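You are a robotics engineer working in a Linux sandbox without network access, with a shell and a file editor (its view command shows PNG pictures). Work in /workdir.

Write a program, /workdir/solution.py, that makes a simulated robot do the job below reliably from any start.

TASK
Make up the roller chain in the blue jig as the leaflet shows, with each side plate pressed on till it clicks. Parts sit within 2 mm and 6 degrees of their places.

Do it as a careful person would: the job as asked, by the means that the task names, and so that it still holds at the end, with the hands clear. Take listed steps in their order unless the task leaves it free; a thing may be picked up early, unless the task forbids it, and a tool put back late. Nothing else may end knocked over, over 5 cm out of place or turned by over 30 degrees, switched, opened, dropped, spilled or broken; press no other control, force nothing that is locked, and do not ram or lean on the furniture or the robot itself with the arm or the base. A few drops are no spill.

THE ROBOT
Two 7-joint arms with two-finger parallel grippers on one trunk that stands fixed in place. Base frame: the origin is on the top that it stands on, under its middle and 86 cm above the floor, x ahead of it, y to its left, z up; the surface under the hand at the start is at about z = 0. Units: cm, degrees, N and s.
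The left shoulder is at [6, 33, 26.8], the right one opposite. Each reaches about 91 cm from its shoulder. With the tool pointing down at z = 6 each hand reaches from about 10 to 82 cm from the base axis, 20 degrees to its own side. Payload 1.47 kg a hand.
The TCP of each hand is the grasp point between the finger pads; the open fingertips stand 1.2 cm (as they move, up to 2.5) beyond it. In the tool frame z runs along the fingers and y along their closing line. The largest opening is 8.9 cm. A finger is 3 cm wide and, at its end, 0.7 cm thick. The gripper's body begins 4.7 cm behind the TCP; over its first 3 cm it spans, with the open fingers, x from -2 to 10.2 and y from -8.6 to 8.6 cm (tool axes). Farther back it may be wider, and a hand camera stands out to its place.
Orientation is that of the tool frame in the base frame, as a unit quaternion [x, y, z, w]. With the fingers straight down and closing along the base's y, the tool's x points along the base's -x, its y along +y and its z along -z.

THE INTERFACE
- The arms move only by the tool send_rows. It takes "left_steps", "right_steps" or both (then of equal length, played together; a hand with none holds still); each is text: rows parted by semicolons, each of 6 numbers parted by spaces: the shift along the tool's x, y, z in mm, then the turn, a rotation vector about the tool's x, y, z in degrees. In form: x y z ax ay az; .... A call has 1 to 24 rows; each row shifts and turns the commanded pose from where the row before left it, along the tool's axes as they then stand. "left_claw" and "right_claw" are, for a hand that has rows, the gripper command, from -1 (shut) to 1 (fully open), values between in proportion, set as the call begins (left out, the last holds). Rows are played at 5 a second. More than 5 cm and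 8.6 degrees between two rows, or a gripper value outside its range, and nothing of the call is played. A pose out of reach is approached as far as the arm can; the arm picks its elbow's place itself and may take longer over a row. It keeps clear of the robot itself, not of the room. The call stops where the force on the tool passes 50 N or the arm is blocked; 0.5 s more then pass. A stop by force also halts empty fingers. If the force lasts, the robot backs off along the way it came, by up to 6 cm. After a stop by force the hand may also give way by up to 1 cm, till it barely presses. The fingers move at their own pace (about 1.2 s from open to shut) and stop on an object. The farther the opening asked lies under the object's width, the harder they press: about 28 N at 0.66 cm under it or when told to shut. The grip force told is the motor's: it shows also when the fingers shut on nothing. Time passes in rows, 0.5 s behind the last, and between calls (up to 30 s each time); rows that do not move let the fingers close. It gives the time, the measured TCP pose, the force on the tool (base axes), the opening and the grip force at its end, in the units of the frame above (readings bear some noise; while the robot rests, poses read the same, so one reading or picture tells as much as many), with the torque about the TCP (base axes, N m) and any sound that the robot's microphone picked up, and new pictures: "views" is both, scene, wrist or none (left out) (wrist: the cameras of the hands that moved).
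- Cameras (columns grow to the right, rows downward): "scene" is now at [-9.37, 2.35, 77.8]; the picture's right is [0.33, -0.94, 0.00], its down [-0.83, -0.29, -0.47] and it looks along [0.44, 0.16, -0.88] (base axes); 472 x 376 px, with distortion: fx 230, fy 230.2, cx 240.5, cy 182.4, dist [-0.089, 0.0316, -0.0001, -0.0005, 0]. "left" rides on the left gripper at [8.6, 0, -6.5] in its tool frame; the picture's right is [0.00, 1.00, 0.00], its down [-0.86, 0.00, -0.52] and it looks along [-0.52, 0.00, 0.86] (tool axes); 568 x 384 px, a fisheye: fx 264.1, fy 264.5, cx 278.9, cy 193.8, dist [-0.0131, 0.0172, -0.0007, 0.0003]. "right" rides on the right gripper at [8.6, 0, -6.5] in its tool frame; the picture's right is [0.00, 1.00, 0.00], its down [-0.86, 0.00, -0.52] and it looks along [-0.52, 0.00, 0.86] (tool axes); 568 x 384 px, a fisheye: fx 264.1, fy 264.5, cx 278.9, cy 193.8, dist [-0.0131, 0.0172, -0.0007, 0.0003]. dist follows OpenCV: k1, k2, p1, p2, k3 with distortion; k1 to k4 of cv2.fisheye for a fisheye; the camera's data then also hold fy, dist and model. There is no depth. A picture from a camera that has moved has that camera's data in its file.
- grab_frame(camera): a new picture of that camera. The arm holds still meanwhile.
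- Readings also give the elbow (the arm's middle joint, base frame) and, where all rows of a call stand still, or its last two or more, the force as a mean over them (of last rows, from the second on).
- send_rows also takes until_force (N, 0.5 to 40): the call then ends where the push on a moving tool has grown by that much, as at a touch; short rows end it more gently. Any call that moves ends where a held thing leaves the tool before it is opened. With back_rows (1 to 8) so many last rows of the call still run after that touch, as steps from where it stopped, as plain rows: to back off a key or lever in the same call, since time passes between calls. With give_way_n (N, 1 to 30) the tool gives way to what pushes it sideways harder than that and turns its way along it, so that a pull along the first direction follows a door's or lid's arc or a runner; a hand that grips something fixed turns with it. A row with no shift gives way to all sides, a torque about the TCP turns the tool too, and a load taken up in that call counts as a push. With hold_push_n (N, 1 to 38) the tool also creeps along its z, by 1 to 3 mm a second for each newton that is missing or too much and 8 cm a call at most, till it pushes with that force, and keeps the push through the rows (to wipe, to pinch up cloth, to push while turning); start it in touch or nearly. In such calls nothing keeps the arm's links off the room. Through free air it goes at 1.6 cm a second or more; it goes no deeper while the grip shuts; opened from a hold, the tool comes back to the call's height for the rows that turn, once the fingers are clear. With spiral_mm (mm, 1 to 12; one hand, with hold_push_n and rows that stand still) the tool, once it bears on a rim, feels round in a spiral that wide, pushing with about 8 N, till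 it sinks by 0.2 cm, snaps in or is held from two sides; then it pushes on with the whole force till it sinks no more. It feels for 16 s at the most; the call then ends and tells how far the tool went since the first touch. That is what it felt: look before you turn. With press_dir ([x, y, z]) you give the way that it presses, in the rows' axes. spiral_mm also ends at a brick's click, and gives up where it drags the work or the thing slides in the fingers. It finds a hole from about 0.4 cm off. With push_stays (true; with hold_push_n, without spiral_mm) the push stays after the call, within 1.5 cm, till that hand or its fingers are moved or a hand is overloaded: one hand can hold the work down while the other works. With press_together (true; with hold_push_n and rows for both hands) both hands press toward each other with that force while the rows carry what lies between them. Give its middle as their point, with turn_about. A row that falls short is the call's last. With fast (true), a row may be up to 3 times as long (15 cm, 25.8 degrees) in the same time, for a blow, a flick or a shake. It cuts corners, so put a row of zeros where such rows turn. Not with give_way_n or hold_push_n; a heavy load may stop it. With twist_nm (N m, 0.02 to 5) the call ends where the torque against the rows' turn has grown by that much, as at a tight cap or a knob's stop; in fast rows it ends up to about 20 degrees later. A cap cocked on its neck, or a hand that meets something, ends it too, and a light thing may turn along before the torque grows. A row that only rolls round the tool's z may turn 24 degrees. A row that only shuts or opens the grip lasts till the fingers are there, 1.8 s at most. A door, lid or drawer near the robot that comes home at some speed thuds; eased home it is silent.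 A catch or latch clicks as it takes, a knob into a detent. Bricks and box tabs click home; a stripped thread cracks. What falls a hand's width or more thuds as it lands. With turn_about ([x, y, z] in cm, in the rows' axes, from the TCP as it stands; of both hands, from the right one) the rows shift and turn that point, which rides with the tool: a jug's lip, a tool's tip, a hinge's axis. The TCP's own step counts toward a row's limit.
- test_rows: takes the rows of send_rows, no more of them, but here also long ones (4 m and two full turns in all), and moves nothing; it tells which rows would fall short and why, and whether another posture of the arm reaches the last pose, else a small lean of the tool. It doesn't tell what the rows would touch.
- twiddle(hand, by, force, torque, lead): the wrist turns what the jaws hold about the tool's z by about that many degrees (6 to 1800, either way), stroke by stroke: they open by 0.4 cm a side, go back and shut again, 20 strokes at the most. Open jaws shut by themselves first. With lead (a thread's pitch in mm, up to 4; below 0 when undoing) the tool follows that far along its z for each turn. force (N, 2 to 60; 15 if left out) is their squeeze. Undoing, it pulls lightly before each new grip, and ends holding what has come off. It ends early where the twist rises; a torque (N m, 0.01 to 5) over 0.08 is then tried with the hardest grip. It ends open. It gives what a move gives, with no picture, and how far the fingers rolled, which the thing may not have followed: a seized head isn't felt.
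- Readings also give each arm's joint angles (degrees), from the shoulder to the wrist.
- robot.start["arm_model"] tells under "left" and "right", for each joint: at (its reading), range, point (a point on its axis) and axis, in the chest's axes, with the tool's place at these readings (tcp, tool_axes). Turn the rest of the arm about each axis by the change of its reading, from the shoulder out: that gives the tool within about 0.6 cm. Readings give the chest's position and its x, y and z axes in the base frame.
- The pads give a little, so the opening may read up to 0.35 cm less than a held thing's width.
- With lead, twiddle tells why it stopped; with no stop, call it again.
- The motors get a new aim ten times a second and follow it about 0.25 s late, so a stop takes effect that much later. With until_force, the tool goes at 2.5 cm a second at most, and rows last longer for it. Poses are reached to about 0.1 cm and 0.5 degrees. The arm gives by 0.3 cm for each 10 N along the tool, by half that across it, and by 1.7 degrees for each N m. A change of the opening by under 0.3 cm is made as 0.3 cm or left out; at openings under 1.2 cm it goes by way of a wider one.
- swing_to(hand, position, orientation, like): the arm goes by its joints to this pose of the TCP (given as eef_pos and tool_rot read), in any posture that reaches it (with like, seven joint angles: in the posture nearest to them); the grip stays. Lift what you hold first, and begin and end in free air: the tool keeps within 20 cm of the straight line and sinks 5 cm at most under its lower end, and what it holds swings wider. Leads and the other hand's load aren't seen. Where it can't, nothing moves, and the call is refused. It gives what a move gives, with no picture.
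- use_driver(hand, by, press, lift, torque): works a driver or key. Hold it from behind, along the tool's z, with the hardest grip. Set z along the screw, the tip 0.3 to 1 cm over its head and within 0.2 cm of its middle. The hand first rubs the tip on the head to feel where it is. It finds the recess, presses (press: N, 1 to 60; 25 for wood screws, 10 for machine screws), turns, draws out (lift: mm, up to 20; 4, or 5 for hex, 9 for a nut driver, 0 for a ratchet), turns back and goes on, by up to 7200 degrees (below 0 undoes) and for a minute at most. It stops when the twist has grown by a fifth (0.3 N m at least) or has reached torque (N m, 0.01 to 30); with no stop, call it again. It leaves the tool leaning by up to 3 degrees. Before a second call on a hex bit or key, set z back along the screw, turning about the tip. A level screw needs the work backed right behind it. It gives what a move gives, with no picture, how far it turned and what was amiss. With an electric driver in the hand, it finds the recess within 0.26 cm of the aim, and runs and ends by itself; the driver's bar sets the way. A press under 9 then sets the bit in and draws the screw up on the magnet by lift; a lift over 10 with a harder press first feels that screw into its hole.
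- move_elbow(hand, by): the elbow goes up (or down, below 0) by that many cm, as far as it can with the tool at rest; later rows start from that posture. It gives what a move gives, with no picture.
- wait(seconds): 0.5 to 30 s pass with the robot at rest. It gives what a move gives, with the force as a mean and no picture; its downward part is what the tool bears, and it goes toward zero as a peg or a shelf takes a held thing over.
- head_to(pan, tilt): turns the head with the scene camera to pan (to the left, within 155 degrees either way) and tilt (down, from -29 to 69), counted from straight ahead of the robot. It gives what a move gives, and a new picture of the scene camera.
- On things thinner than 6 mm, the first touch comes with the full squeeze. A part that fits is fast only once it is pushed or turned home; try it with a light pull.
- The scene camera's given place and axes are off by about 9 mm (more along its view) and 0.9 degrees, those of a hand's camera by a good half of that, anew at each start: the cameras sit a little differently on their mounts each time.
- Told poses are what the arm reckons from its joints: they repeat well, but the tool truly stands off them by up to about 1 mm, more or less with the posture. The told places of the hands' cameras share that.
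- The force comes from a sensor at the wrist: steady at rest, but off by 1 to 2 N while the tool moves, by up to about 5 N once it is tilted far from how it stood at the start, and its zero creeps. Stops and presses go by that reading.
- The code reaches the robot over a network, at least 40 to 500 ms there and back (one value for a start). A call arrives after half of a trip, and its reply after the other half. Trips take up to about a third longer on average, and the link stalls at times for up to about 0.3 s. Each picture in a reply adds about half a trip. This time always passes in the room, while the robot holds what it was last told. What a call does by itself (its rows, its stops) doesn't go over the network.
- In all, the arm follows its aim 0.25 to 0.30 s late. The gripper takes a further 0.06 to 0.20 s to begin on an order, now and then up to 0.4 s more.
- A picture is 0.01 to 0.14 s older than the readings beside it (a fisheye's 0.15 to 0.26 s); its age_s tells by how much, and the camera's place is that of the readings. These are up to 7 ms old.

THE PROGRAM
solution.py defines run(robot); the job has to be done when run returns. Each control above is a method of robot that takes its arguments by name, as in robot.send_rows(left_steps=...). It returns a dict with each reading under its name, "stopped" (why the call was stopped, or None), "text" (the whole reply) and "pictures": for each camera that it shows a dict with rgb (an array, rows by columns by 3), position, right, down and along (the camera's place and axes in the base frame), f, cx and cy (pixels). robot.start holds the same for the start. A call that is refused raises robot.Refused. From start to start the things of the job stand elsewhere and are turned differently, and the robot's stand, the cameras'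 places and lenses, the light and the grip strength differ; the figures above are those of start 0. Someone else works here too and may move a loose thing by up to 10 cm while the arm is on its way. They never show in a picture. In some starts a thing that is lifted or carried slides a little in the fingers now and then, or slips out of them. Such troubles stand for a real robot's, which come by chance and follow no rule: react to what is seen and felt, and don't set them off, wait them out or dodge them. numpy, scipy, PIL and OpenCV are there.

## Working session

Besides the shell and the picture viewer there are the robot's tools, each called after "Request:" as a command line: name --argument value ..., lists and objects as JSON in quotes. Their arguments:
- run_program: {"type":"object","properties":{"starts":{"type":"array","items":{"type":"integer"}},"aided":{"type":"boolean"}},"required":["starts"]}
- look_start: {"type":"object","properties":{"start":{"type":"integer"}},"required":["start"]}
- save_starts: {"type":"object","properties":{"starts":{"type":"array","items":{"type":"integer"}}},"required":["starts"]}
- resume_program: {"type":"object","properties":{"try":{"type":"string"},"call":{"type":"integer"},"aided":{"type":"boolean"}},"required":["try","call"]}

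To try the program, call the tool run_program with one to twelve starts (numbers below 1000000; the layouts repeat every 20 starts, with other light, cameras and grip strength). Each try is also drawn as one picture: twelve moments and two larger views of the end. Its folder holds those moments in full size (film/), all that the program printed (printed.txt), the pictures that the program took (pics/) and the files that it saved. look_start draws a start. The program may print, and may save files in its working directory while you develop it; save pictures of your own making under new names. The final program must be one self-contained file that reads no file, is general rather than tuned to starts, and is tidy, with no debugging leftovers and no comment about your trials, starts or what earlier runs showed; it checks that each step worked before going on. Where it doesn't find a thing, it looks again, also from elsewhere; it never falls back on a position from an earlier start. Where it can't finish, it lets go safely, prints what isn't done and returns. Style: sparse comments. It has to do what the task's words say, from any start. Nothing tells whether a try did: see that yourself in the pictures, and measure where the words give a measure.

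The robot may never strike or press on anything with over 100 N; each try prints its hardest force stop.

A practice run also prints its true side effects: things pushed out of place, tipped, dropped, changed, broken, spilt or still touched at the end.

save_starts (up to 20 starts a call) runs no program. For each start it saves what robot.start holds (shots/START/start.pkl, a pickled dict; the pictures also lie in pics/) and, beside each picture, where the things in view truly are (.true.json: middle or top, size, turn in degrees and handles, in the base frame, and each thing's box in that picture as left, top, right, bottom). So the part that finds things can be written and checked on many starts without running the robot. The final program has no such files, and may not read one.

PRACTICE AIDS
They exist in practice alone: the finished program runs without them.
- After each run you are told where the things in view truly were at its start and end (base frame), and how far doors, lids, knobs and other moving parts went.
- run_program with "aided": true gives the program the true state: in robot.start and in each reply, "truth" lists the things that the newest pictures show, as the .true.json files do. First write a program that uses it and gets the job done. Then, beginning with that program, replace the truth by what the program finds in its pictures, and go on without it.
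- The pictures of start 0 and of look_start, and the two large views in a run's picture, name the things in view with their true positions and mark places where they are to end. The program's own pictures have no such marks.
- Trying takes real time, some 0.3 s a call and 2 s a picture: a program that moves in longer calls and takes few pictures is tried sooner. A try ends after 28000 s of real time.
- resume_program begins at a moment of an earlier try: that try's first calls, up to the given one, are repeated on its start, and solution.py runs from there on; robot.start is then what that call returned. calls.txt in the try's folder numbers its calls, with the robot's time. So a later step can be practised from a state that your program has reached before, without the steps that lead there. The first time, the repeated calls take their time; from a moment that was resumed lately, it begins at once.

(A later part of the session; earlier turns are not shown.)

View /workdir/pics/m.png

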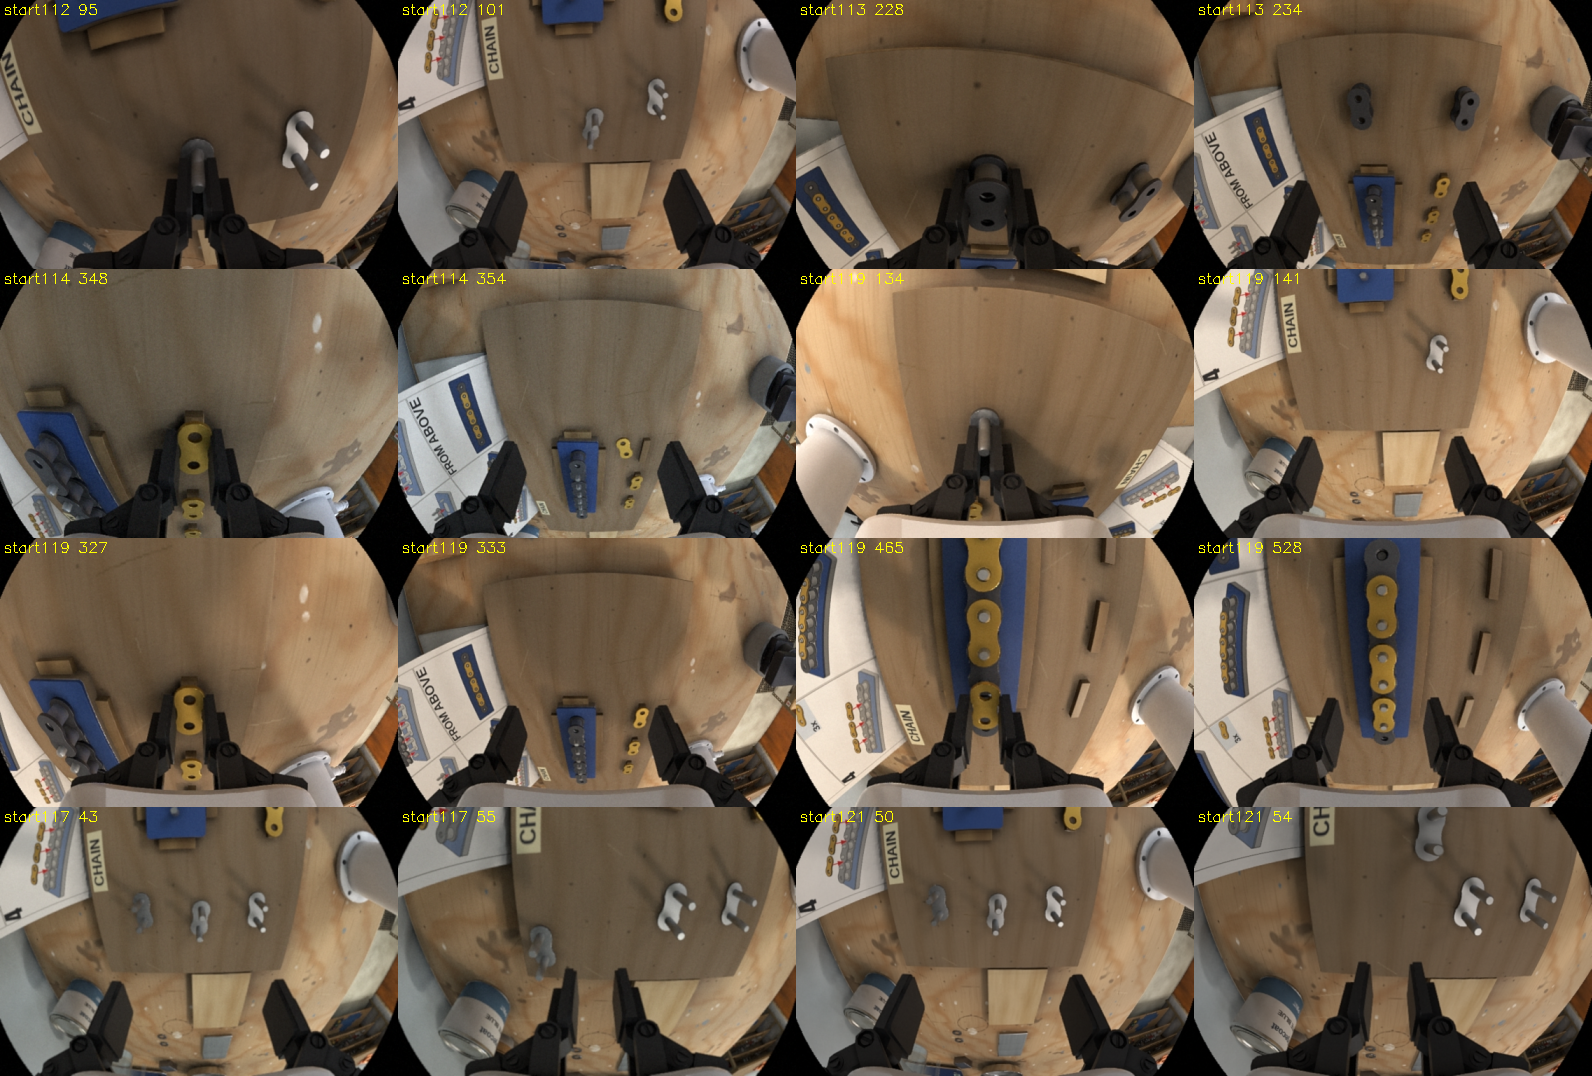

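Request:
run_program --starts '[500004,612345,733326,841127,902348,355569,477790,188811,264413,999995,123460,654331]'

```text
start 500004: the program ran to its end; ended at 2415 s after 1552 calls; force stops 0; side effects: none; picture: runs/032_start500004/film.png
truly, at the start (base frame, cm): pin link middle [40.8, 41.0, 4.9], turned -86.0 degrees; pin link middle [33.8, 42.2, 4.9], turned -96.0 degrees; pin link middle [26.8, 41.0, 4.9], turned -87.0 degrees; roller link middle [43.3, 1.0, 4.4], turned -93.0 degrees; roller link middle [37.3, -1.0, 4.4], turned -85.0 degrees; roller link middle [31.3, 1.0, 4.4], turned -88.0 degrees; roller link middle [25.3, -1.0, 4.4], turned -95.0 degrees; side plate middle [25.8, 29.5, 4.2], turned -90.0 degrees; side plate middle [25.8, 21.0, 4.2], turned -90.0 degrees; side plate middle [25.8, 12.5, 4.2], turned -90.0 degrees; bottom second sixteen-drawer parts cabinet drawer middle [61.3, 49.9, 38.9], slid to 0.0 (shut 0.0, open 12.5); bottom left sixteen-drawer parts cabinet drawer middle [61.3, 59.6, 38.9], slid to 0.0 (shut 0.0, open 12.5); chain leaflet middle [58.0, 18.0, 13.0], turned -90.0 degrees; bottom third sixteen-drawer parts cabinet drawer middle [61.3, 40.2, 38.9], slid to 0.0 (shut 0.0, open 12.5); wing nut middle [58.4, 32.0, 38.1], turned 102.0 degrees; chain jig middle [36.3, 21.0, 4.8], turned -90.0 degrees
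truly, at the end (base frame, cm): pin link middle [36.4, 15.8, 6.1], turned -90.0 degrees; pin link middle [36.5, 20.8, 6.1], turned -91.0 degrees; pin link middle [36.4, 25.9, 6.1], turned -91.0 degrees; roller link middle [36.4, 13.3, 5.9], turned -90.0 degrees; roller link middle [36.4, 18.4, 5.9], turned -91.0 degrees; roller link middle [36.4, 28.5, 5.9], turned -89.0 degrees; roller link middle [36.4, 23.4, 5.9], turned -90.0 degrees; side plate middle [36.5, 20.8, 7.2], turned -91.0 degrees; side plate middle [36.4, 15.8, 7.2], turned -90.0 degrees; side plate middle [36.4, 25.9, 7.2], turned -91.0 degrees; chain jig middle [36.4, 20.9, 4.8], turned -90.0 degrees; chain parts board middle [34.3, 21.0, 2.0], turned -90.0 degrees; chain leaflet middle [58.0, 18.0, 13.0], turned -90.0 degrees; corded drill middle [39.1, -50.1, 3.1], turned 180.0 degrees; drill trigger middle [37.0, -48.4, 2.3], slid to -0.0 (shut 0.0, open 0.8); burred steel strip middle [41.2, -25.1, 0.3], turned 85.0 degrees
truly, parts that move: bottom second sixteen-drawer parts cabinet drawer slides from 0 (shut) to 125 (open) mm: 0 at the start, 0 to 0 on the way, 0 at the end; bottom left sixteen-drawer parts cabinet drawer slides from 0 (shut) to 125 (open) mm: 0 at the start, 0 to 0 on the way, 0 at the end; bottom third sixteen-drawer parts cabinet drawer slides from 0 (shut) to 125 (open) mm: 0 at the start, 0 to 0 on the way, 0 at the end; bottom right sixteen-drawer parts cabinet drawer slides from 0 (shut) to 125 (open) mm: 0 at the start, 0 to 0 on the way, 0 at the end; drill chuck turns from 0 (shut) to 360 (open) degrees: 0 at the start, 0 to 0 on the way, 0 at the end; nail slides from 0 (shut) to 36 (open) mm: 0 at the start, 0 to 0 on the way, 0 at the end; drill trigger slides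 from 0 (shut) to 8 (open) mm: -0 at the start, -0 to -0 on the way, -0 at the end

start 612345: the program ran to its end; ended at 599 s after 435 calls; force stops 0; side effects: none; picture: runs/032_start612345/film.png
truly, at the start (base frame, cm): pin link middle [40.8, 41.0, 4.9], turned -86.0 degrees; pin link middle [33.8, 42.2, 4.9], turned -96.0 degrees; pin link middle [26.8, 41.0, 4.9], turned -87.0 degrees; roller link middle [43.3, 1.0, 4.4], turned -93.0 degrees; roller link middle [37.3, -1.0, 4.4], turned -85.0 degrees; roller link middle [31.3, 1.0, 4.4], turned -88.0 degrees; roller link middle [25.3, -1.0, 4.4], turned -95.0 degrees; side plate middle [25.8, 29.5, 4.2], turned -90.0 degrees; side plate middle [25.8, 21.0, 4.2], turned -90.0 degrees; side plate middle [25.8, 12.5, 4.2], turned -90.0 degrees; bottom second sixteen-drawer parts cabinet drawer middle [61.3, 49.9, 38.9], slid to 0.0 (shut 0.0, open 12.5); bottom third sixteen-drawer parts cabinet drawer middle [61.3, 40.2, 38.9], slid to 0.0 (shut 0.0, open 12.5); wing nut middle [58.4, 32.1, 38.1], turned 102.0 degrees; bottom right sixteen-drawer parts cabinet drawer middle [61.3, 30.5, 38.9], slid to 0.0 (shut 0.0, open 12.5); paint can lid middle [58.0, 60.0, 9.8], turned -90.0 degrees; chain leaflet middle [58.0, 18.0, 13.0], turned -90.0 degrees
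truly, at the end (base frame, cm): pin link middle [36.3, 15.9, 6.1], turned -91.0 degrees; pin link middle [36.3, 21.0, 6.1], turned -90.0 degrees; pin link middle [36.3, 26.1, 6.1], turned -91.0 degrees; roller link middle [36.3, 18.5, 5.9], turned -89.0 degrees; roller link middle [36.3, 23.6, 5.9], turned -91.0 degrees; roller link middle [36.3, 13.4, 5.9], turned -90.0 degrees; roller link middle [36.3, 28.7, 5.9], turned -89.0 degrees; side plate middle [36.3, 26.1, 7.2], turned -91.0 degrees; side plate middle [36.3, 21.0, 7.2], turned -90.0 degrees; side plate middle [36.3, 15.9, 7.2], turned -91.0 degrees; chain jig middle [36.3, 21.1, 4.8], turned -90.0 degrees; chain parts board middle [34.3, 21.0, 2.0], turned -90.0 degrees; chain leaflet middle [58.0, 18.0, 13.0], turned -90.0 degrees; corded drill middle [39.1, -50.1, 3.1], turned -180.0 degrees; burred steel strip middle [41.0, -25.0, 0.3], turned 86.0 degrees; drill trigger middle [37.1, -48.4, 2.3], slid to -0.0 (shut 0.0, open 0.8)
truly, parts that move: bottom second sixteen-drawer parts cabinet drawer slides from 0 (shut) to 125 (open) mm: 0 at the start, 0 to 0 on the way, 0 at the end; bottom third sixteen-drawer parts cabinet drawer slides from 0 (shut) to 125 (open) mm: 0 at the start, 0 to 0 on the way, 0 at the end; bottom right sixteen-drawer parts cabinet drawer slides from 0 (shut) to 125 (open) mm: 0 at the start, 0 to 0 on the way, 0 at the end; drill trigger slides from 0 (shut) to 8 (open) mm: -0 at the start, -0 to -0 on the way, -0 at the end; nail slides from 0 (shut) to 36 (open) mm: 0 at the start, 0 to 0 on the way, 0 at the end; drill chuck turns from 0 (shut) to 360 (open) degrees: 0 at the start, 0 to 0 on the way, 0 at the end

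start 733326: the program ran to its end; ended at 658 s after 490 calls; force stops 0; side effects: none; picture: runs/032_start733326/film.png
truly, at the start (base frame, cm): pin link middle [40.8, 41.0, 4.9], turned -86.0 degrees; pin link middle [33.8, 42.2, 4.9], turned -96.0 degrees; pin link middle [26.8, 41.0, 4.9], turned -87.0 degrees; roller link middle [43.3, 1.0, 4.4], turned -93.0 degrees; roller link middle [37.3, -1.0, 4.4], turned -85.0 degrees; roller link middle [31.3, 1.0, 4.4], turned -88.0 degrees; roller link middle [25.3, -1.0, 4.4], turned -95.0 degrees; side plate middle [25.8, 29.5, 4.2], turned -90.0 degrees; side plate middle [25.8, 21.0, 4.2], turned -90.0 degrees; side plate middle [25.8, 12.5, 4.2], turned -90.0 degrees; nut middle [58.4, 41.8, 37.6], turned 102.0 degrees; bottom second sixteen-drawer parts cabinet drawer middle [61.3, 49.9, 38.9], slid to 0.0 (shut 0.0, open 12.5); bottom left sixteen-drawer parts cabinet drawer middle [61.3, 59.6, 38.9], slid to 0.0 (shut 0.0, open 12.5); bottom third sixteen-drawer parts cabinet drawer middle [61.3, 40.2, 38.9], slid to 0.0 (shut 0.0, open 12.5); paint can lid middle [58.0, 60.0, 9.8], turned -90.0 degrees; wing nut middle [58.4, 32.1, 38.1], turned 102.0 degrees
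truly, at the end (base frame, cm): pin link middle [36.4, 15.8, 6.1], turned -91.0 degrees; pin link middle [36.3, 20.9, 6.1], turned -91.0 degrees; pin link middle [36.3, 26.0, 6.1], turned -91.0 degrees; roller link middle [36.3, 18.4, 5.9], turned -89.0 degrees; roller link middle [36.3, 23.5, 5.9], turned -89.0 degrees; roller link middle [36.3, 13.4, 5.9], turned -91.0 degrees; roller link middle [36.3, 28.6, 5.9], turned -90.0 degrees; side plate middle [36.3, 26.0, 7.2], turned -91.0 degrees; side plate middle [36.3, 20.9, 7.2], turned -91.0 degrees; side plate middle [36.4, 15.8, 7.2], turned -91.0 degrees; chain jig middle [36.3, 21.0, 4.8], turned -90.0 degrees; chain parts board middle [34.3, 21.0, 2.0], turned -90.0 degrees; chain leaflet middle [58.0, 18.0, 13.0], turned -90.0 degrees; corded drill middle [39.1, -50.1, 3.1], turned -180.0 degrees; burred steel strip middle [41.0, -25.0, 0.3], turned 86.0 degrees; drill trigger middle [37.1, -48.4, 2.3], slid to -0.0 (shut 0.0, open 0.8)
truly, parts that move: bottom second sixteen-drawer parts cabinet drawer slides from 0 (shut) to 125 (open) mm: 0 at the start, 0 to 0 on the way, 0 at the end; bottom left sixteen-drawer parts cabinet drawer slides from 0 (shut) to 125 (open) mm: 0 at the start, 0 to 0 on the way, 0 at the end; bottom third sixteen-drawer parts cabinet drawer slides from 0 (shut) to 125 (open) mm: 0 at the start, 0 to 0 on the way, 0 at the end; drill trigger slides from 0 (shut) to 8 (open) mm: -0 at the start, -0 to -0 on the way, -0 at the end; nail slides from 0 (shut) to 36 (open) mm: 0 at the start, 0 to 0 on the way, 0 at the end; drill chuck turns from 0 (shut) to 360 (open) degrees: 0 at the start, 0 to 0 on the way, 0 at the end

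start 841127: the program ran to its end; ended at 569 s after 410 calls; force stops 0; side effects: none; picture: runs/032_start841127/film.png
truly, at the start (base frame, cm): pin link middle [40.8, 41.0, 4.9], turned -86.0 degrees; pin link middle [33.8, 42.2, 4.9], turned -96.0 degrees; pin link middle [26.8, 41.0, 4.9], turned -87.0 degrees; roller link middle [43.3, 1.0, 4.4], turned -93.0 degrees; roller link middle [37.3, -1.0, 4.4], turned -85.0 degrees; roller link middle [31.3, 1.0, 4.4], turned -88.0 degrees; roller link middle [25.3, -1.0, 4.4], turned -95.0 degrees; side plate middle [25.8, 29.5, 4.2], turned -90.0 degrees; side plate middle [25.8, 21.0, 4.2], turned -90.0 degrees; side plate middle [25.8, 12.5, 4.2], turned -90.0 degrees; bottom second sixteen-drawer parts cabinet drawer middle [61.3, 49.9, 38.9], slid to 0.0 (shut 0.0, open 12.5); bottom third sixteen-drawer parts cabinet drawer middle [61.3, 40.2, 38.9], slid to 0.0 (shut 0.0, open 12.5); bottom right sixteen-drawer parts cabinet drawer middle [61.3, 30.5, 38.9], slid to 0.0 (shut 0.0, open 12.5); chain leaflet middle [58.0, 18.0, 13.0], turned -90.0 degrees; paint can lid middle [58.0, 60.0, 9.8], turned -90.0 degrees; chain jig middle [36.3, 21.0, 4.8], turned -90.0 degrees
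truly, at the end (base frame, cm): pin link middle [36.3, 16.0, 6.1], turned -91.0 degrees; pin link middle [36.3, 21.1, 6.1], turned -91.0 degrees; pin link middle [36.3, 26.1, 6.1], turned -91.0 degrees; roller link middle [36.3, 18.6, 5.9], turned -90.0 degrees; roller link middle [36.3, 23.6, 5.9], turned -89.0 degrees; roller link middle [36.3, 13.5, 5.9], turned -88.0 degrees; roller link middle [36.3, 28.7, 5.9], turned -88.0 degrees; side plate middle [36.3, 26.1, 7.2], turned -91.0 degrees; side plate middle [36.3, 21.1, 7.2], turned -91.0 degrees; side plate middle [36.3, 16.0, 7.2], turned -91.0 degrees; chain jig middle [36.3, 21.1, 4.8], turned -90.0 degrees; chain parts board middle [34.3, 21.0, 2.0], turned -90.0 degrees; chain leaflet middle [58.0, 18.0, 13.0], turned -90.0 degrees; corded drill middle [39.1, -50.1, 3.1], turned 180.0 degrees; burred steel strip middle [41.0, -25.0, 0.3], turned 86.0 degrees; drill trigger middle [37.1, -48.4, 2.3], slid to -0.0 (shut 0.0, open 0.8)
truly, parts that move: bottom second sixteen-drawer parts cabinet drawer slides from 0 (shut) to 125 (open) mm: 0 at the start, 0 to 0 on the way, 0 at the end; bottom third sixteen-drawer parts cabinet drawer slides from 0 (shut) to 125 (open) mm: 0 at the start, 0 to 0 on the way, 0 at the end; bottom right sixteen-drawer parts cabinet drawer slides from 0 (shut) to 125 (open) mm: 0 at the start, 0 to 0 on the way, 0 at the end; drill chuck turns from 0 (shut) to 360 (open) degrees: 0 at the start, 0 to 0 on the way, 0 at the end; nail slides from 0 (shut) to 36 (open) mm: 0 at the start, 0 to 0 on the way, 0 at the end; drill trigger slides from 0 (shut) to 8 (open) mm: -0 at the start, -0 to -0 on the way, -0 at the end

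start 902348: the program ran to its end; ended at 695 s after 465 calls; force stops 0; side effects: none; picture: runs/032_start902348/film.png
truly, at the start (base frame, cm): pin link middle [35.8, 46.0, 4.9], turned -86.0 degrees; pin link middle [28.8, 47.2, 4.9], turned -96.0 degrees; pin link middle [21.8, 46.0, 4.9], turned -87.0 degrees; roller link middle [38.3, 6.0, 4.4], turned -93.0 degrees; roller link middle [32.3, 4.0, 4.4], turned -85.0 degrees; roller link middle [26.3, 6.0, 4.4], turned -88.0 degrees; roller link middle [20.3, 4.0, 4.4], turned -95.0 degrees; side plate middle [20.8, 34.5, 4.2], turned -90.0 degrees; side plate middle [20.8, 26.0, 4.2], turned -90.0 degrees; side plate middle [20.8, 17.5, 4.2], turned -90.0 degrees; bottom third sixteen-drawer parts cabinet drawer middle [56.3, 45.2, 38.9], slid to 0.0 (shut 0.0, open 12.5); wing nut middle [53.4, 37.1, 38.1], turned 102.0 degrees; bottom right sixteen-drawer parts cabinet drawer middle [56.3, 35.5, 38.9], slid to 0.0 (shut 0.0, open 12.5); bottom left sixteen-drawer parts cabinet drawer middle [56.3, 64.6, 38.9], slid to 0.0 (shut 0.0, open 12.5); chain leaflet middle [53.0, 23.0, 13.0], turned -90.0 degrees; paint can lid middle [53.0, 65.0, 9.8], turned -90.0 degrees
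truly, at the end (base frame, cm): pin link middle [31.4, 21.0, 6.1], turned -91.0 degrees; pin link middle [31.3, 26.1, 6.1], turned -91.0 degrees; pin link middle [31.3, 31.1, 6.1], turned -90.0 degrees; roller link middle [31.3, 23.6, 5.9], turned -89.0 degrees; roller link middle [31.3, 28.6, 5.9], turned -89.0 degrees; roller link middle [31.3, 18.5, 5.9], turned -91.0 degrees; roller link middle [31.3, 33.7, 5.9], turned -90.0 degrees; side plate middle [31.3, 31.1, 7.2], turned -91.0 degrees; side plate middle [31.3, 26.1, 7.2], turned -91.0 degrees; side plate middle [31.4, 21.0, 7.2], turned -91.0 degrees; chain jig middle [31.3, 26.1, 4.8], turned -90.0 degrees; chain parts board middle [29.3, 26.0, 2.0], turned -90.0 degrees; chain leaflet middle [53.0, 23.0, 13.0], turned -90.0 degrees; nut middle [53.4, 46.8, 37.6], turned 102.0 degrees; plywood sample middle [25.0, 66.0, 0.6], turned 90.0 degrees; bottom second sixteen-drawer parts cabinet drawer middle [56.3, 54.9, 38.9], slid to 0.0 (shut 0.0, open 12.5)
truly, parts that move: bottom third sixteen-drawer parts cabinet drawer slides from 0 (shut) to 125 (open) mm: 0 at the start, 0 to 0 on the way, 0 at the end; bottom right sixteen-drawer parts cabinet drawer slides from 0 (shut) to 125 (open) mm: 0 at the start, 0 to 0 on the way, 0 at the end; bottom left sixteen-drawer parts cabinet drawer slides from 0 (shut) to 125 (open) mm: 0 at the start, 0 to 0 on the way, 0 at the end; drill trigger slides from 0 (shut) to 8 (open) mm: -0 at the start, -0 to -0 on the way, -0 at the end; drill chuck turns from 0 (shut) to 360 (open) degrees: 0 at the start, 0 to 0 on the way, 0 at the end; bottom second sixteen-drawer parts cabinet drawer slides from 0 (shut) to 125 (open) mm: 0 at the start, 0 to 0 on the way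, 0 at the end

start 355569: the program ran to its end; ended at 522 s after 405 calls; force stops 0; side effects: none; picture: runs/032_start355569/film.png
truly, at the start (base frame, cm): pin link middle [40.8, 41.0, 4.9], turned -86.0 degrees; pin link middle [33.8, 42.2, 4.9], turned -96.0 degrees; pin link middle [26.8, 41.0, 4.9], turned -87.0 degrees; roller link middle [43.3, 1.0, 4.4], turned -93.0 degrees; roller link middle [37.3, -1.0, 4.4], turned -85.0 degrees; roller link middle [31.3, 1.0, 4.4], turned -88.0 degrees; roller link middle [25.3, -1.0, 4.4], turned -95.0 degrees; side plate middle [25.8, 29.5, 4.2], turned -90.0 degrees; side plate middle [25.8, 21.0, 4.2], turned -90.0 degrees; side plate middle [25.8, 12.5, 4.2], turned -90.0 degrees; bottom second sixteen-drawer parts cabinet drawer middle [61.3, 49.9, 38.9], slid to 0.0 (shut 0.0, open 12.5); bottom left sixteen-drawer parts cabinet drawer middle [61.3, 59.6, 38.9], slid to 0.0 (shut 0.0, open 12.5); chain leaflet middle [58.0, 18.0, 13.0], turned -90.0 degrees; bottom third sixteen-drawer parts cabinet drawer middle [61.3, 40.2, 38.9], slid to 0.0 (shut 0.0, open 12.5); wing nut middle [58.4, 32.0, 38.1], turned 102.0 degrees; chain jig middle [36.3, 21.0, 4.8], turned -90.0 degrees
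truly, at the end (base frame, cm): pin link middle [36.4, 15.9, 6.1], turned -91.0 degrees; pin link middle [36.4, 21.0, 6.1], turned -92.0 degrees; pin link middle [36.3, 26.1, 6.1], turned -90.0 degrees; roller link middle [36.4, 18.5, 5.9], turned -88.0 degrees; roller link middle [36.4, 23.6, 5.9], turned -88.0 degrees; roller link middle [36.4, 13.4, 5.9], turned -90.0 degrees; roller link middle [36.3, 28.7, 5.9], turned -89.0 degrees; side plate middle [36.3, 26.1, 7.2], turned -90.0 degrees; side plate middle [36.4, 21.0, 7.2], turned -92.0 degrees; side plate middle [36.4, 15.9, 7.2], turned -91.0 degrees; chain jig middle [36.3, 21.0, 4.8], turned -90.0 degrees; chain parts board middle [34.3, 21.0, 2.0], turned -90.0 degrees; chain leaflet middle [58.0, 18.0, 13.0], turned -90.0 degrees; corded drill middle [39.1, -50.1, 3.1], turned 180.0 degrees; burred steel strip middle [41.0, -25.0, 0.3], turned 86.0 degrees; drill trigger middle [37.0, -48.4, 2.3], slid to -0.0 (shut 0.0, open 0.8)
truly, parts that move: bottom second sixteen-drawer parts cabinet drawer slides from 0 (shut) to 125 (open) mm: 0 at the start, 0 to 0 on the way, 0 at the end; bottom left sixteen-drawer parts cabinet drawer slides from 0 (shut) to 125 (open) mm: 0 at the start, 0 to 0 on the way, 0 at the end; bottom third sixteen-drawer parts cabinet drawer slides from 0 (shut) to 125 (open) mm: 0 at the start, 0 to 0 on the way, 0 at the end; bottom right sixteen-drawer parts cabinet drawer slides from 0 (shut) to 125 (open) mm: 0 at the start, 0 to 0 on the way, 0 at the end; drill chuck turns from 0 (shut) to 360 (open) degrees: 0 at the start, 0 to 0 on the way, 0 at the end; nail slides from 0 (shut) to 36 (open) mm: 0 at the start, 0 to 0 on the way, 0 at the end; drill trigger slides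 from 0 (shut) to 8 (open) mm: -0 at the start, -0 to -0 on the way, -0 at the end

start 477790: the program ran to its end; ended at 736 s after 458 calls; force stops 0; side effects: none; picture: runs/032_start477790/film.png
truly, at the start (base frame, cm): pin link middle [40.8, 41.0, 4.9], turned -86.0 degrees; pin link middle [33.8, 42.2, 4.9], turned -96.0 degrees; pin link middle [26.8, 41.0, 4.9], turned -87.0 degrees; roller link middle [43.3, 1.0, 4.4], turned -93.0 degrees; roller link middle [37.3, -1.0, 4.4], turned -85.0 degrees; roller link middle [31.3, 1.0, 4.4], turned -88.0 degrees; roller link middle [25.3, -1.0, 4.4], turned -95.0 degrees; side plate middle [25.8, 29.5, 4.2], turned -90.0 degrees; side plate middle [25.8, 21.0, 4.2], turned -90.0 degrees; side plate middle [25.8, 12.5, 4.2], turned -90.0 degrees; bottom second sixteen-drawer parts cabinet drawer middle [61.3, 49.9, 38.9], slid to 0.0 (shut 0.0, open 12.5); bottom third sixteen-drawer parts cabinet drawer middle [61.3, 40.2, 38.9], slid to 0.0 (shut 0.0, open 12.5); wing nut middle [58.4, 32.0, 38.1], turned 102.0 degrees; bottom right sixteen-drawer parts cabinet drawer middle [61.3, 30.5, 38.9], slid to 0.0 (shut 0.0, open 12.5); paint can lid middle [58.0, 60.0, 9.8], turned -90.0 degrees; blue paint can middle [58.0, 60.0, 4.9], turned -90.0 degrees
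truly, at the end (base frame, cm): pin link middle [36.3, 15.8, 6.1], turned -91.0 degrees; pin link middle [36.2, 20.9, 6.1], turned -93.0 degrees; pin link middle [36.2, 26.0, 6.1], turned -91.0 degrees; roller link middle [36.2, 18.4, 5.9], turned -88.0 degrees; roller link middle [36.3, 23.5, 5.9], turned -89.0 degrees; roller link middle [36.3, 13.3, 5.9], turned -89.0 degrees; roller link middle [36.3, 28.6, 5.9], turned -89.0 degrees; side plate middle [36.2, 26.0, 7.2], turned -91.0 degrees; side plate middle [36.2, 20.9, 7.2], turned -93.0 degrees; side plate middle [36.3, 15.8, 7.2], turned -91.0 degrees; chain jig middle [36.3, 20.9, 4.8], turned -90.0 degrees; chain parts board middle [34.3, 21.0, 2.0], turned -90.0 degrees; chain leaflet middle [58.0, 18.0, 13.0], turned -90.0 degrees; corded drill middle [39.1, -50.1, 3.1], turned 180.0 degrees; burred steel strip middle [41.0, -25.0, 0.3], turned 86.0 degrees; drill trigger middle [37.0, -48.4, 2.3], slid to -0.0 (shut 0.0, open 0.8)
truly, parts that move: bottom second sixteen-drawer parts cabinet drawer slides from 0 (shut) to 125 (open) mm: 0 at the start, 0 to 0 on the way, 0 at the end; bottom third sixteen-drawer parts cabinet drawer slides from 0 (shut) to 125 (open) mm: 0 at the start, 0 to 0 on the way, 0 at the end; bottom right sixteen-drawer parts cabinet drawer slides from 0 (shut) to 125 (open) mm: 0 at the start, 0 to 0 on the way, 0 at the end; drill chuck turns from 0 (shut) to 360 (open) degrees: 0 at the start, 0 to 0 on the way, 0 at the end; nail slides from 0 (shut) to 36 (open) mm: 0 at the start, 0 to 0 on the way, 0 at the end; drill trigger slides from 0 (shut) to 8 (open) mm: -0 at the start, -0 to -0 on the way, -0 at the end

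start 188811: the program ran to its end; ended at 555 s after 421 calls; force stops 0; side effects: none; picture: runs/032_start188811/film.png
truly, at the start (base frame, cm): pin link middle [40.8, 41.0, 4.9], turned -86.0 degrees; pin link middle [33.8, 42.2, 4.9], turned -96.0 degrees; pin link middle [26.8, 41.0, 4.9], turned -87.0 degrees; roller link middle [43.3, 1.0, 4.4], turned -93.0 degrees; roller link middle [37.3, -1.0, 4.4], turned -85.0 degrees; roller link middle [31.3, 1.0, 4.4], turned -88.0 degrees; roller link middle [25.3, -1.0, 4.4], turned -95.0 degrees; side plate middle [25.8, 29.5, 4.2], turned -90.0 degrees; side plate middle [25.8, 21.0, 4.2], turned -90.0 degrees; side plate middle [25.8, 12.5, 4.2], turned -90.0 degrees; bottom second sixteen-drawer parts cabinet drawer middle [61.3, 49.9, 38.9], slid to 0.0 (shut 0.0, open 12.5); bottom left sixteen-drawer parts cabinet drawer middle [61.3, 59.6, 38.9], slid to 0.0 (shut 0.0, open 12.5); bottom third sixteen-drawer parts cabinet drawer middle [61.3, 40.2, 38.9], slid to 0.0 (shut 0.0, open 12.5); chain jig middle [36.3, 21.0, 4.8], turned -90.0 degrees; chain leaflet middle [58.0, 18.0, 13.0], turned -90.0 degrees; chain parts board middle [34.3, 21.0, 2.0], turned -90.0 degrees
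truly, at the end (base frame, cm): pin link middle [36.4, 15.8, 6.1], turned -91.0 degrees; pin link middle [36.3, 20.9, 6.1], turned -91.0 degrees; pin link middle [36.2, 26.0, 6.1], turned -90.0 degrees; roller link middle [36.4, 18.4, 5.9], turned -88.0 degrees; roller link middle [36.3, 23.5, 5.9], turned -88.0 degrees; roller link middle [36.4, 13.3, 5.9], turned -89.0 degrees; roller link middle [36.2, 28.6, 5.9], turned -89.0 degrees; side plate middle [36.2, 26.0, 7.2], turned -90.0 degrees; side plate middle [36.3, 20.9, 7.2], turned -90.0 degrees; side plate middle [36.4, 15.8, 7.2], turned -91.0 degrees; chain jig middle [36.3, 21.0, 4.8], turned -90.0 degrees; chain parts board middle [34.3, 21.0, 2.0], turned -90.0 degrees; chain leaflet middle [58.0, 18.0, 13.0], turned -90.0 degrees; corded drill middle [39.1, -50.1, 3.1], turned 180.0 degrees; burred steel strip middle [41.0, -25.0, 0.3], turned 86.0 degrees; drill trigger middle [37.1, -48.4, 2.3], slid to -0.0 (shut 0.0, open 0.8)
truly, parts that move: bottom second sixteen-drawer parts cabinet drawer slides from 0 (shut) to 125 (open) mm: 0 at the start, 0 to 0 on the way, 0 at the end; bottom left sixteen-drawer parts cabinet drawer slides from 0 (shut) to 125 (open) mm: 0 at the start, 0 to 0 on the way, 0 at the end; bottom third sixteen-drawer parts cabinet drawer slides from 0 (shut) to 125 (open) mm: 0 at the start, 0 to 0 on the way, 0 at the end; drill chuck turns from 0 (shut) to 360 (open) degrees: 0 at the start, 0 to 0 on the way, 0 at the end; bottom right sixteen-drawer parts cabinet drawer slides from 0 (shut) to 125 (open) mm: 0 at the start, 0 to 0 on the way, 0 at the end; nail slides from 0 (shut) to 36 (open) mm: 0 at the start, 0 to 0 on the way, 0 at the end; drill trigger slides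 from 0 (shut) to 8 (open) mm: -0 at the start, -0 to -0 on the way, -0 at the end

start 264413: the program ran to its end; ended at 548 s after 430 calls; force stops 0; side effects: none; picture: runs/032_start264413/film.png
truly, at the start (base frame, cm): pin link middle [35.8, 41.0, 4.9], turned -86.0 degrees; pin link middle [28.8, 42.2, 4.9], turned -96.0 degrees; pin link middle [21.8, 41.0, 4.9], turned -87.0 degrees; roller link middle [38.3, 1.0, 4.4], turned -93.0 degrees; roller link middle [32.3, -1.0, 4.4], turned -85.0 degrees; roller link middle [26.3, 1.0, 4.4], turned -88.0 degrees; roller link middle [20.3, -1.0, 4.4], turned -95.0 degrees; side plate middle [20.8, 29.5, 4.2], turned -90.0 degrees; side plate middle [20.8, 21.0, 4.2], turned -90.0 degrees; side plate middle [20.8, 12.5, 4.2], turned -90.0 degrees; bottom second sixteen-drawer parts cabinet drawer middle [56.3, 49.9, 38.9], slid to 0.0 (shut 0.0, open 12.5); nut middle [53.4, 41.8, 37.6], turned 102.0 degrees; bottom third sixteen-drawer parts cabinet drawer middle [56.3, 40.2, 38.9], slid to 0.0 (shut 0.0, open 12.5); wing nut middle [53.4, 32.0, 38.1], turned 102.0 degrees; bottom right sixteen-drawer parts cabinet drawer middle [56.3, 30.5, 38.9], slid to 0.0 (shut 0.0, open 12.5); paint can lid middle [53.0, 60.0, 9.8], turned -90.0 degrees
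truly, at the end (base frame, cm): pin link middle [31.3, 15.8, 6.1], turned -91.0 degrees; pin link middle [31.3, 20.9, 6.1], turned -90.0 degrees; pin link middle [31.3, 26.0, 6.1], turned -91.0 degrees; roller link middle [31.3, 18.4, 5.9], turned -90.0 degrees; roller link middle [31.3, 23.5, 5.9], turned -90.0 degrees; roller link middle [31.3, 13.3, 5.9], turned -90.0 degrees; roller link middle [31.3, 28.6, 5.9], turned -90.0 degrees; side plate middle [31.3, 26.0, 7.2], turned -90.0 degrees; side plate middle [31.3, 20.9, 7.2], turned -91.0 degrees; side plate middle [31.3, 15.8, 7.2], turned -91.0 degrees; chain jig middle [31.3, 21.0, 4.8], turned -90.0 degrees; chain parts board middle [29.3, 21.0, 2.0], turned -90.0 degrees; chain leaflet middle [53.0, 18.0, 13.0], turned -90.0 degrees; plywood sample middle [25.0, 61.0, 0.6], turned 90.0 degrees; paint can lid middle [53.0, 60.0, 9.8], turned -90.0 degrees; bottom left sixteen-drawer parts cabinet drawer middle [56.3, 59.6, 38.9], slid to 0.0 (shut 0.0, open 12.5)
truly, parts that move: bottom second sixteen-drawer parts cabinet drawer slides from 0 (shut) to 125 (open) mm: 0 at the start, 0 to 0 on the way, 0 at the end; bottom third sixteen-drawer parts cabinet drawer slides from 0 (shut) to 125 (open) mm: 0 at the start, 0 to 0 on the way, 0 at the end; bottom right sixteen-drawer parts cabinet drawer slides from 0 (shut) to 125 (open) mm: 0 at the start, 0 to 0 on the way, 0 at the end; nail slides from 0 (shut) to 36 (open) mm: 0 at the start, 0 to 0 on the way, 0 at the end; drill chuck turns from 0 (shut) to 360 (open) degrees: 0 at the start, 0 to 0 on the way, 0 at the end; bottom left sixteen-drawer parts cabinet drawer slides from 0 (shut) to 125 (open) mm: 0 at the start, 0 to 0 on the way, 0 at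 the end

start 999995: the program ran to its end; ended at 664 s after 428 calls; force stops 0; side effects: none; picture: runs/032_start999995/film.png
truly, at the start (base frame, cm): pin link middle [35.8, 46.0, 4.9], turned -86.0 degrees; pin link middle [28.8, 47.2, 4.9], turned -96.0 degrees; pin link middle [21.8, 46.0, 4.9], turned -87.0 degrees; roller link middle [38.3, 6.0, 4.4], turned -93.0 degrees; roller link middle [32.3, 4.0, 4.4], turned -85.0 degrees; roller link middle [26.3, 6.0, 4.4], turned -88.0 degrees; roller link middle [20.3, 4.0, 4.4], turned -95.0 degrees; side plate middle [20.8, 34.5, 4.2], turned -90.0 degrees; side plate middle [20.8, 26.0, 4.2], turned -90.0 degrees; side plate middle [20.8, 17.5, 4.2], turned -90.0 degrees; nut middle [53.4, 46.8, 37.6], turned 102.0 degrees; wing nut middle [53.4, 37.1, 38.1], turned 102.0 degrees; bottom third sixteen-drawer parts cabinet drawer middle [56.3, 45.2, 38.9], slid to 0.0 (shut 0.0, open 12.5); nut middle [56.6, 43.7, 37.6], turned 70.0 degrees; bottom right sixteen-drawer parts cabinet drawer middle [56.3, 35.5, 38.9], slid to 0.0 (shut 0.0, open 12.5); wing nut middle [56.6, 34.0, 38.1], turned 70.0 degrees
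truly, at the end (base frame, cm): pin link middle [31.3, 20.9, 6.1], turned -91.0 degrees; pin link middle [31.3, 26.0, 6.1], turned -91.0 degrees; pin link middle [31.3, 31.0, 6.1], turned -91.0 degrees; roller link middle [31.3, 23.5, 5.9], turned -88.0 degrees; roller link middle [31.3, 28.5, 5.9], turned -89.0 degrees; roller link middle [31.3, 18.4, 5.9], turned -90.0 degrees; roller link middle [31.3, 33.6, 5.9], turned -88.0 degrees; side plate middle [31.3, 31.0, 7.2], turned -92.0 degrees; side plate middle [31.3, 26.0, 7.2], turned -91.0 degrees; side plate middle [31.3, 20.9, 7.2], turned -91.0 degrees; chain jig middle [31.3, 26.0, 4.8], turned -90.0 degrees; chain parts board middle [29.3, 26.0, 2.0], turned -90.0 degrees; chain leaflet middle [53.0, 23.0, 13.0], turned -90.0 degrees; plywood sample middle [25.0, 66.0, 0.6], turned 90.0 degrees; bottom second sixteen-drawer parts cabinet drawer middle [56.3, 54.9, 38.9], slid to 0.0 (shut 0.0, open 12.5); paint can lid middle [53.0, 65.0, 9.8], turned -90.0 degrees
truly, parts that move: bottom third sixteen-drawer parts cabinet drawer slides from 0 (shut) to 125 (open) mm: 0 at the start, 0 to 0 on the way, 0 at the end; bottom right sixteen-drawer parts cabinet drawer slides from 0 (shut) to 125 (open) mm: 0 at the start, 0 to 0 on the way, 0 at the end; drill trigger slides from 0 (shut) to 8 (open) mm: -0 at the start, -0 to -0 on the way, -0 at the end; drill chuck turns from 0 (shut) to 360 (open) degrees: 0 at the start, 0 to 0 on the way, 0 at the end; bottom second sixteen-drawer parts cabinet drawer slides from 0 (shut) to 125 (open) mm: 0 at the start, 0 to 0 on the way, 0 at the end

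start 123460: the program ran to its end; ended at 790 s after 603 calls; force stops 0; side effects: none; picture: runs/032_start123460/film.png
truly, at the start (base frame, cm): pin link middle [35.8, 41.0, 4.9], turned -86.0 degrees; pin link middle [28.8, 42.2, 4.9], turned -96.0 degrees; pin link middle [21.8, 41.0, 4.9], turned -87.0 degrees; roller link middle [38.3, 1.0, 4.4], turned -93.0 degrees; roller link middle [32.3, -1.0, 4.4], turned -85.0 degrees; roller link middle [26.3, 1.0, 4.4], turned -88.0 degrees; roller link middle [20.3, -1.0, 4.4], turned -95.0 degrees; side plate middle [20.8, 29.5, 4.2], turned -90.0 degrees; side plate middle [20.8, 21.0, 4.2], turned -90.0 degrees; side plate middle [20.8, 12.5, 4.2], turned -90.0 degrees; bottom second sixteen-drawer parts cabinet drawer middle [56.3, 49.9, 38.9], slid to 0.0 (shut 0.0, open 12.5); bottom third sixteen-drawer parts cabinet drawer middle [56.3, 40.2, 38.9], slid to 0.0 (shut 0.0, open 12.5); bottom left sixteen-drawer parts cabinet drawer middle [56.3, 59.6, 38.9], slid to 0.0 (shut 0.0, open 12.5); bottom right sixteen-drawer parts cabinet drawer middle [56.3, 30.5, 38.9], slid to 0.0 (shut 0.0, open 12.5); chain leaflet middle [53.0, 18.0, 13.0], turned -90.0 degrees; paint can lid middle [53.0, 60.0, 9.8], turned -90.0 degrees
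truly, at the end (base frame, cm): pin link middle [31.3, 15.9, 6.1], turned -92.0 degrees; pin link middle [31.3, 20.9, 6.1], turned -90.0 degrees; pin link middle [31.2, 26.0, 6.1], turned -90.0 degrees; roller link middle [31.3, 13.4, 5.9], turned -90.0 degrees; roller link middle [31.3, 23.5, 5.9], turned -89.0 degrees; roller link middle [31.3, 18.5, 5.9], turned -88.0 degrees; roller link middle [31.2, 28.6, 5.9], turned -91.0 degrees; side plate middle [31.2, 26.0, 7.2], turned -90.0 degrees; side plate middle [31.3, 20.9, 7.2], turned -90.0 degrees; side plate middle [31.3, 15.9, 7.2], turned -92.0 degrees; chain jig middle [31.3, 21.0, 4.8], turned -90.0 degrees; chain parts board middle [29.3, 21.0, 2.0], turned -90.0 degrees; chain leaflet middle [53.0, 18.0, 13.0], turned -90.0 degrees; plywood sample middle [25.0, 61.0, 0.6], turned 90.0 degrees; paint can lid middle [53.0, 60.0, 9.8], turned -90.0 degrees; bottom left sixteen-drawer parts cabinet drawer middle [56.3, 59.6, 38.9], slid to 0.0 (shut 0.0, open 12.5)
truly, parts that move: bottom second sixteen-drawer parts cabinet drawer slides from 0 (shut) to 125 (open) mm: 0 at the start, 0 to 0 on the way, 0 at the end; bottom third sixteen-drawer parts cabinet drawer slides from 0 (shut) to 125 (open) mm: 0 at the start, 0 to 0 on the way, 0 at the end; bottom left sixteen-drawer parts cabinet drawer slides from 0 (shut) to 125 (open) mm: 0 at the start, 0 to 0 on the way, 0 at the end; bottom right sixteen-drawer parts cabinet drawer slides from 0 (shut) to 125 (open) mm: 0 at the start, 0 to 0 on the way, 0 at the end; nail slides from 0 (shut) to 36 (open) mm: 0 at the start, 0 to 0 on the way, 0 at the end; drill chuck turns from 0 (shut) to 360 (open) degrees: 0 at the start, 0 to 0 on the way, 0 at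 the end

start 654331: the program ran to its end; ended at 558 s after 408 calls; force stops 0; side effects: none; picture: runs/032_start654331/film.png
truly, at the start (base frame, cm): pin link middle [40.8, 41.0, 4.9], turned -86.0 degrees; pin link middle [33.8, 42.2, 4.9], turned -96.0 degrees; pin link middle [26.8, 41.0, 4.9], turned -87.0 degrees; roller link middle [43.3, 1.0, 4.4], turned -93.0 degrees; roller link middle [37.3, -1.0, 4.4], turned -85.0 degrees; roller link middle [31.3, 1.0, 4.4], turned -88.0 degrees; roller link middle [25.3, -1.0, 4.4], turned -95.0 degrees; side plate middle [25.8, 29.5, 4.2], turned -90.0 degrees; side plate middle [25.8, 21.0, 4.2], turned -90.0 degrees; side plate middle [25.8, 12.5, 4.2], turned -90.0 degrees; bottom second sixteen-drawer parts cabinet drawer middle [61.3, 49.9, 38.9], slid to 0.0 (shut 0.0, open 12.5); bottom left sixteen-drawer parts cabinet drawer middle [61.3, 59.6, 38.9], slid to 0.0 (shut 0.0, open 12.5); bottom third sixteen-drawer parts cabinet drawer middle [61.3, 40.2, 38.9], slid to 0.0 (shut 0.0, open 12.5); wing nut middle [58.4, 32.1, 38.1], turned 102.0 degrees; paint can lid middle [58.0, 60.0, 9.8], turned -90.0 degrees; chain leaflet middle [58.0, 18.0, 13.0], turned -90.0 degrees
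truly, at the end (base frame, cm): pin link middle [36.3, 26.1, 6.1], turned -91.0 degrees; pin link middle [36.3, 16.0, 6.1], turned -91.0 degrees; pin link middle [36.4, 21.0, 6.1], turned -90.0 degrees; roller link middle [36.4, 18.5, 5.9], turned -90.0 degrees; roller link middle [36.3, 23.6, 5.9], turned -88.0 degrees; roller link middle [36.3, 13.5, 5.9], turned -90.0 degrees; roller link middle [36.3, 28.7, 5.9], turned -90.0 degrees; side plate middle [36.3, 26.1, 7.2], turned -91.0 degrees; side plate middle [36.4, 21.0, 7.2], turned -90.0 degrees; side plate middle [36.3, 16.0, 7.2], turned -91.0 degrees; chain jig middle [36.4, 21.1, 4.8], turned -90.0 degrees; chain parts board middle [34.3, 21.0, 2.0], turned -90.0 degrees; chain leaflet middle [58.0, 18.0, 13.0], turned -90.0 degrees; corded drill middle [39.1, -50.1, 3.1], turned -180.0 degrees; burred steel strip middle [41.0, -25.0, 0.3], turned 86.0 degrees; drill trigger middle [37.1, -48.4, 2.3], slid to -0.0 (shut 0.0, open 0.8)
truly, parts that move: bottom second sixteen-drawer parts cabinet drawer slides from 0 (shut) to 125 (open) mm: 0 at the start, 0 to 0 on the way, 0 at the end; bottom left sixteen-drawer parts cabinet drawer slides from 0 (shut) to 125 (open) mm: 0 at the start, 0 to 0 on the way, 0 at the end; bottom third sixteen-drawer parts cabinet drawer slides from 0 (shut) to 125 (open) mm: 0 at the start, 0 to 0 on the way, 0 at the end; bottom right sixteen-drawer parts cabinet drawer slides from 0 (shut) to 125 (open) mm: 0 at the start, 0 to 0 on the way, 0 at the end; drill chuck turns from 0 (shut) to 360 (open) degrees: 0 at the start, 0 to 0 on the way, 0 at the end; nail slides from 0 (shut) to 36 (open) mm: 0 at the start, 0 to 0 on the way, 0 at the end; drill trigger slides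 from 0 (shut) to 8 (open) mm: -0 at the start, -0 to -0 on the way, -0 at the end
```

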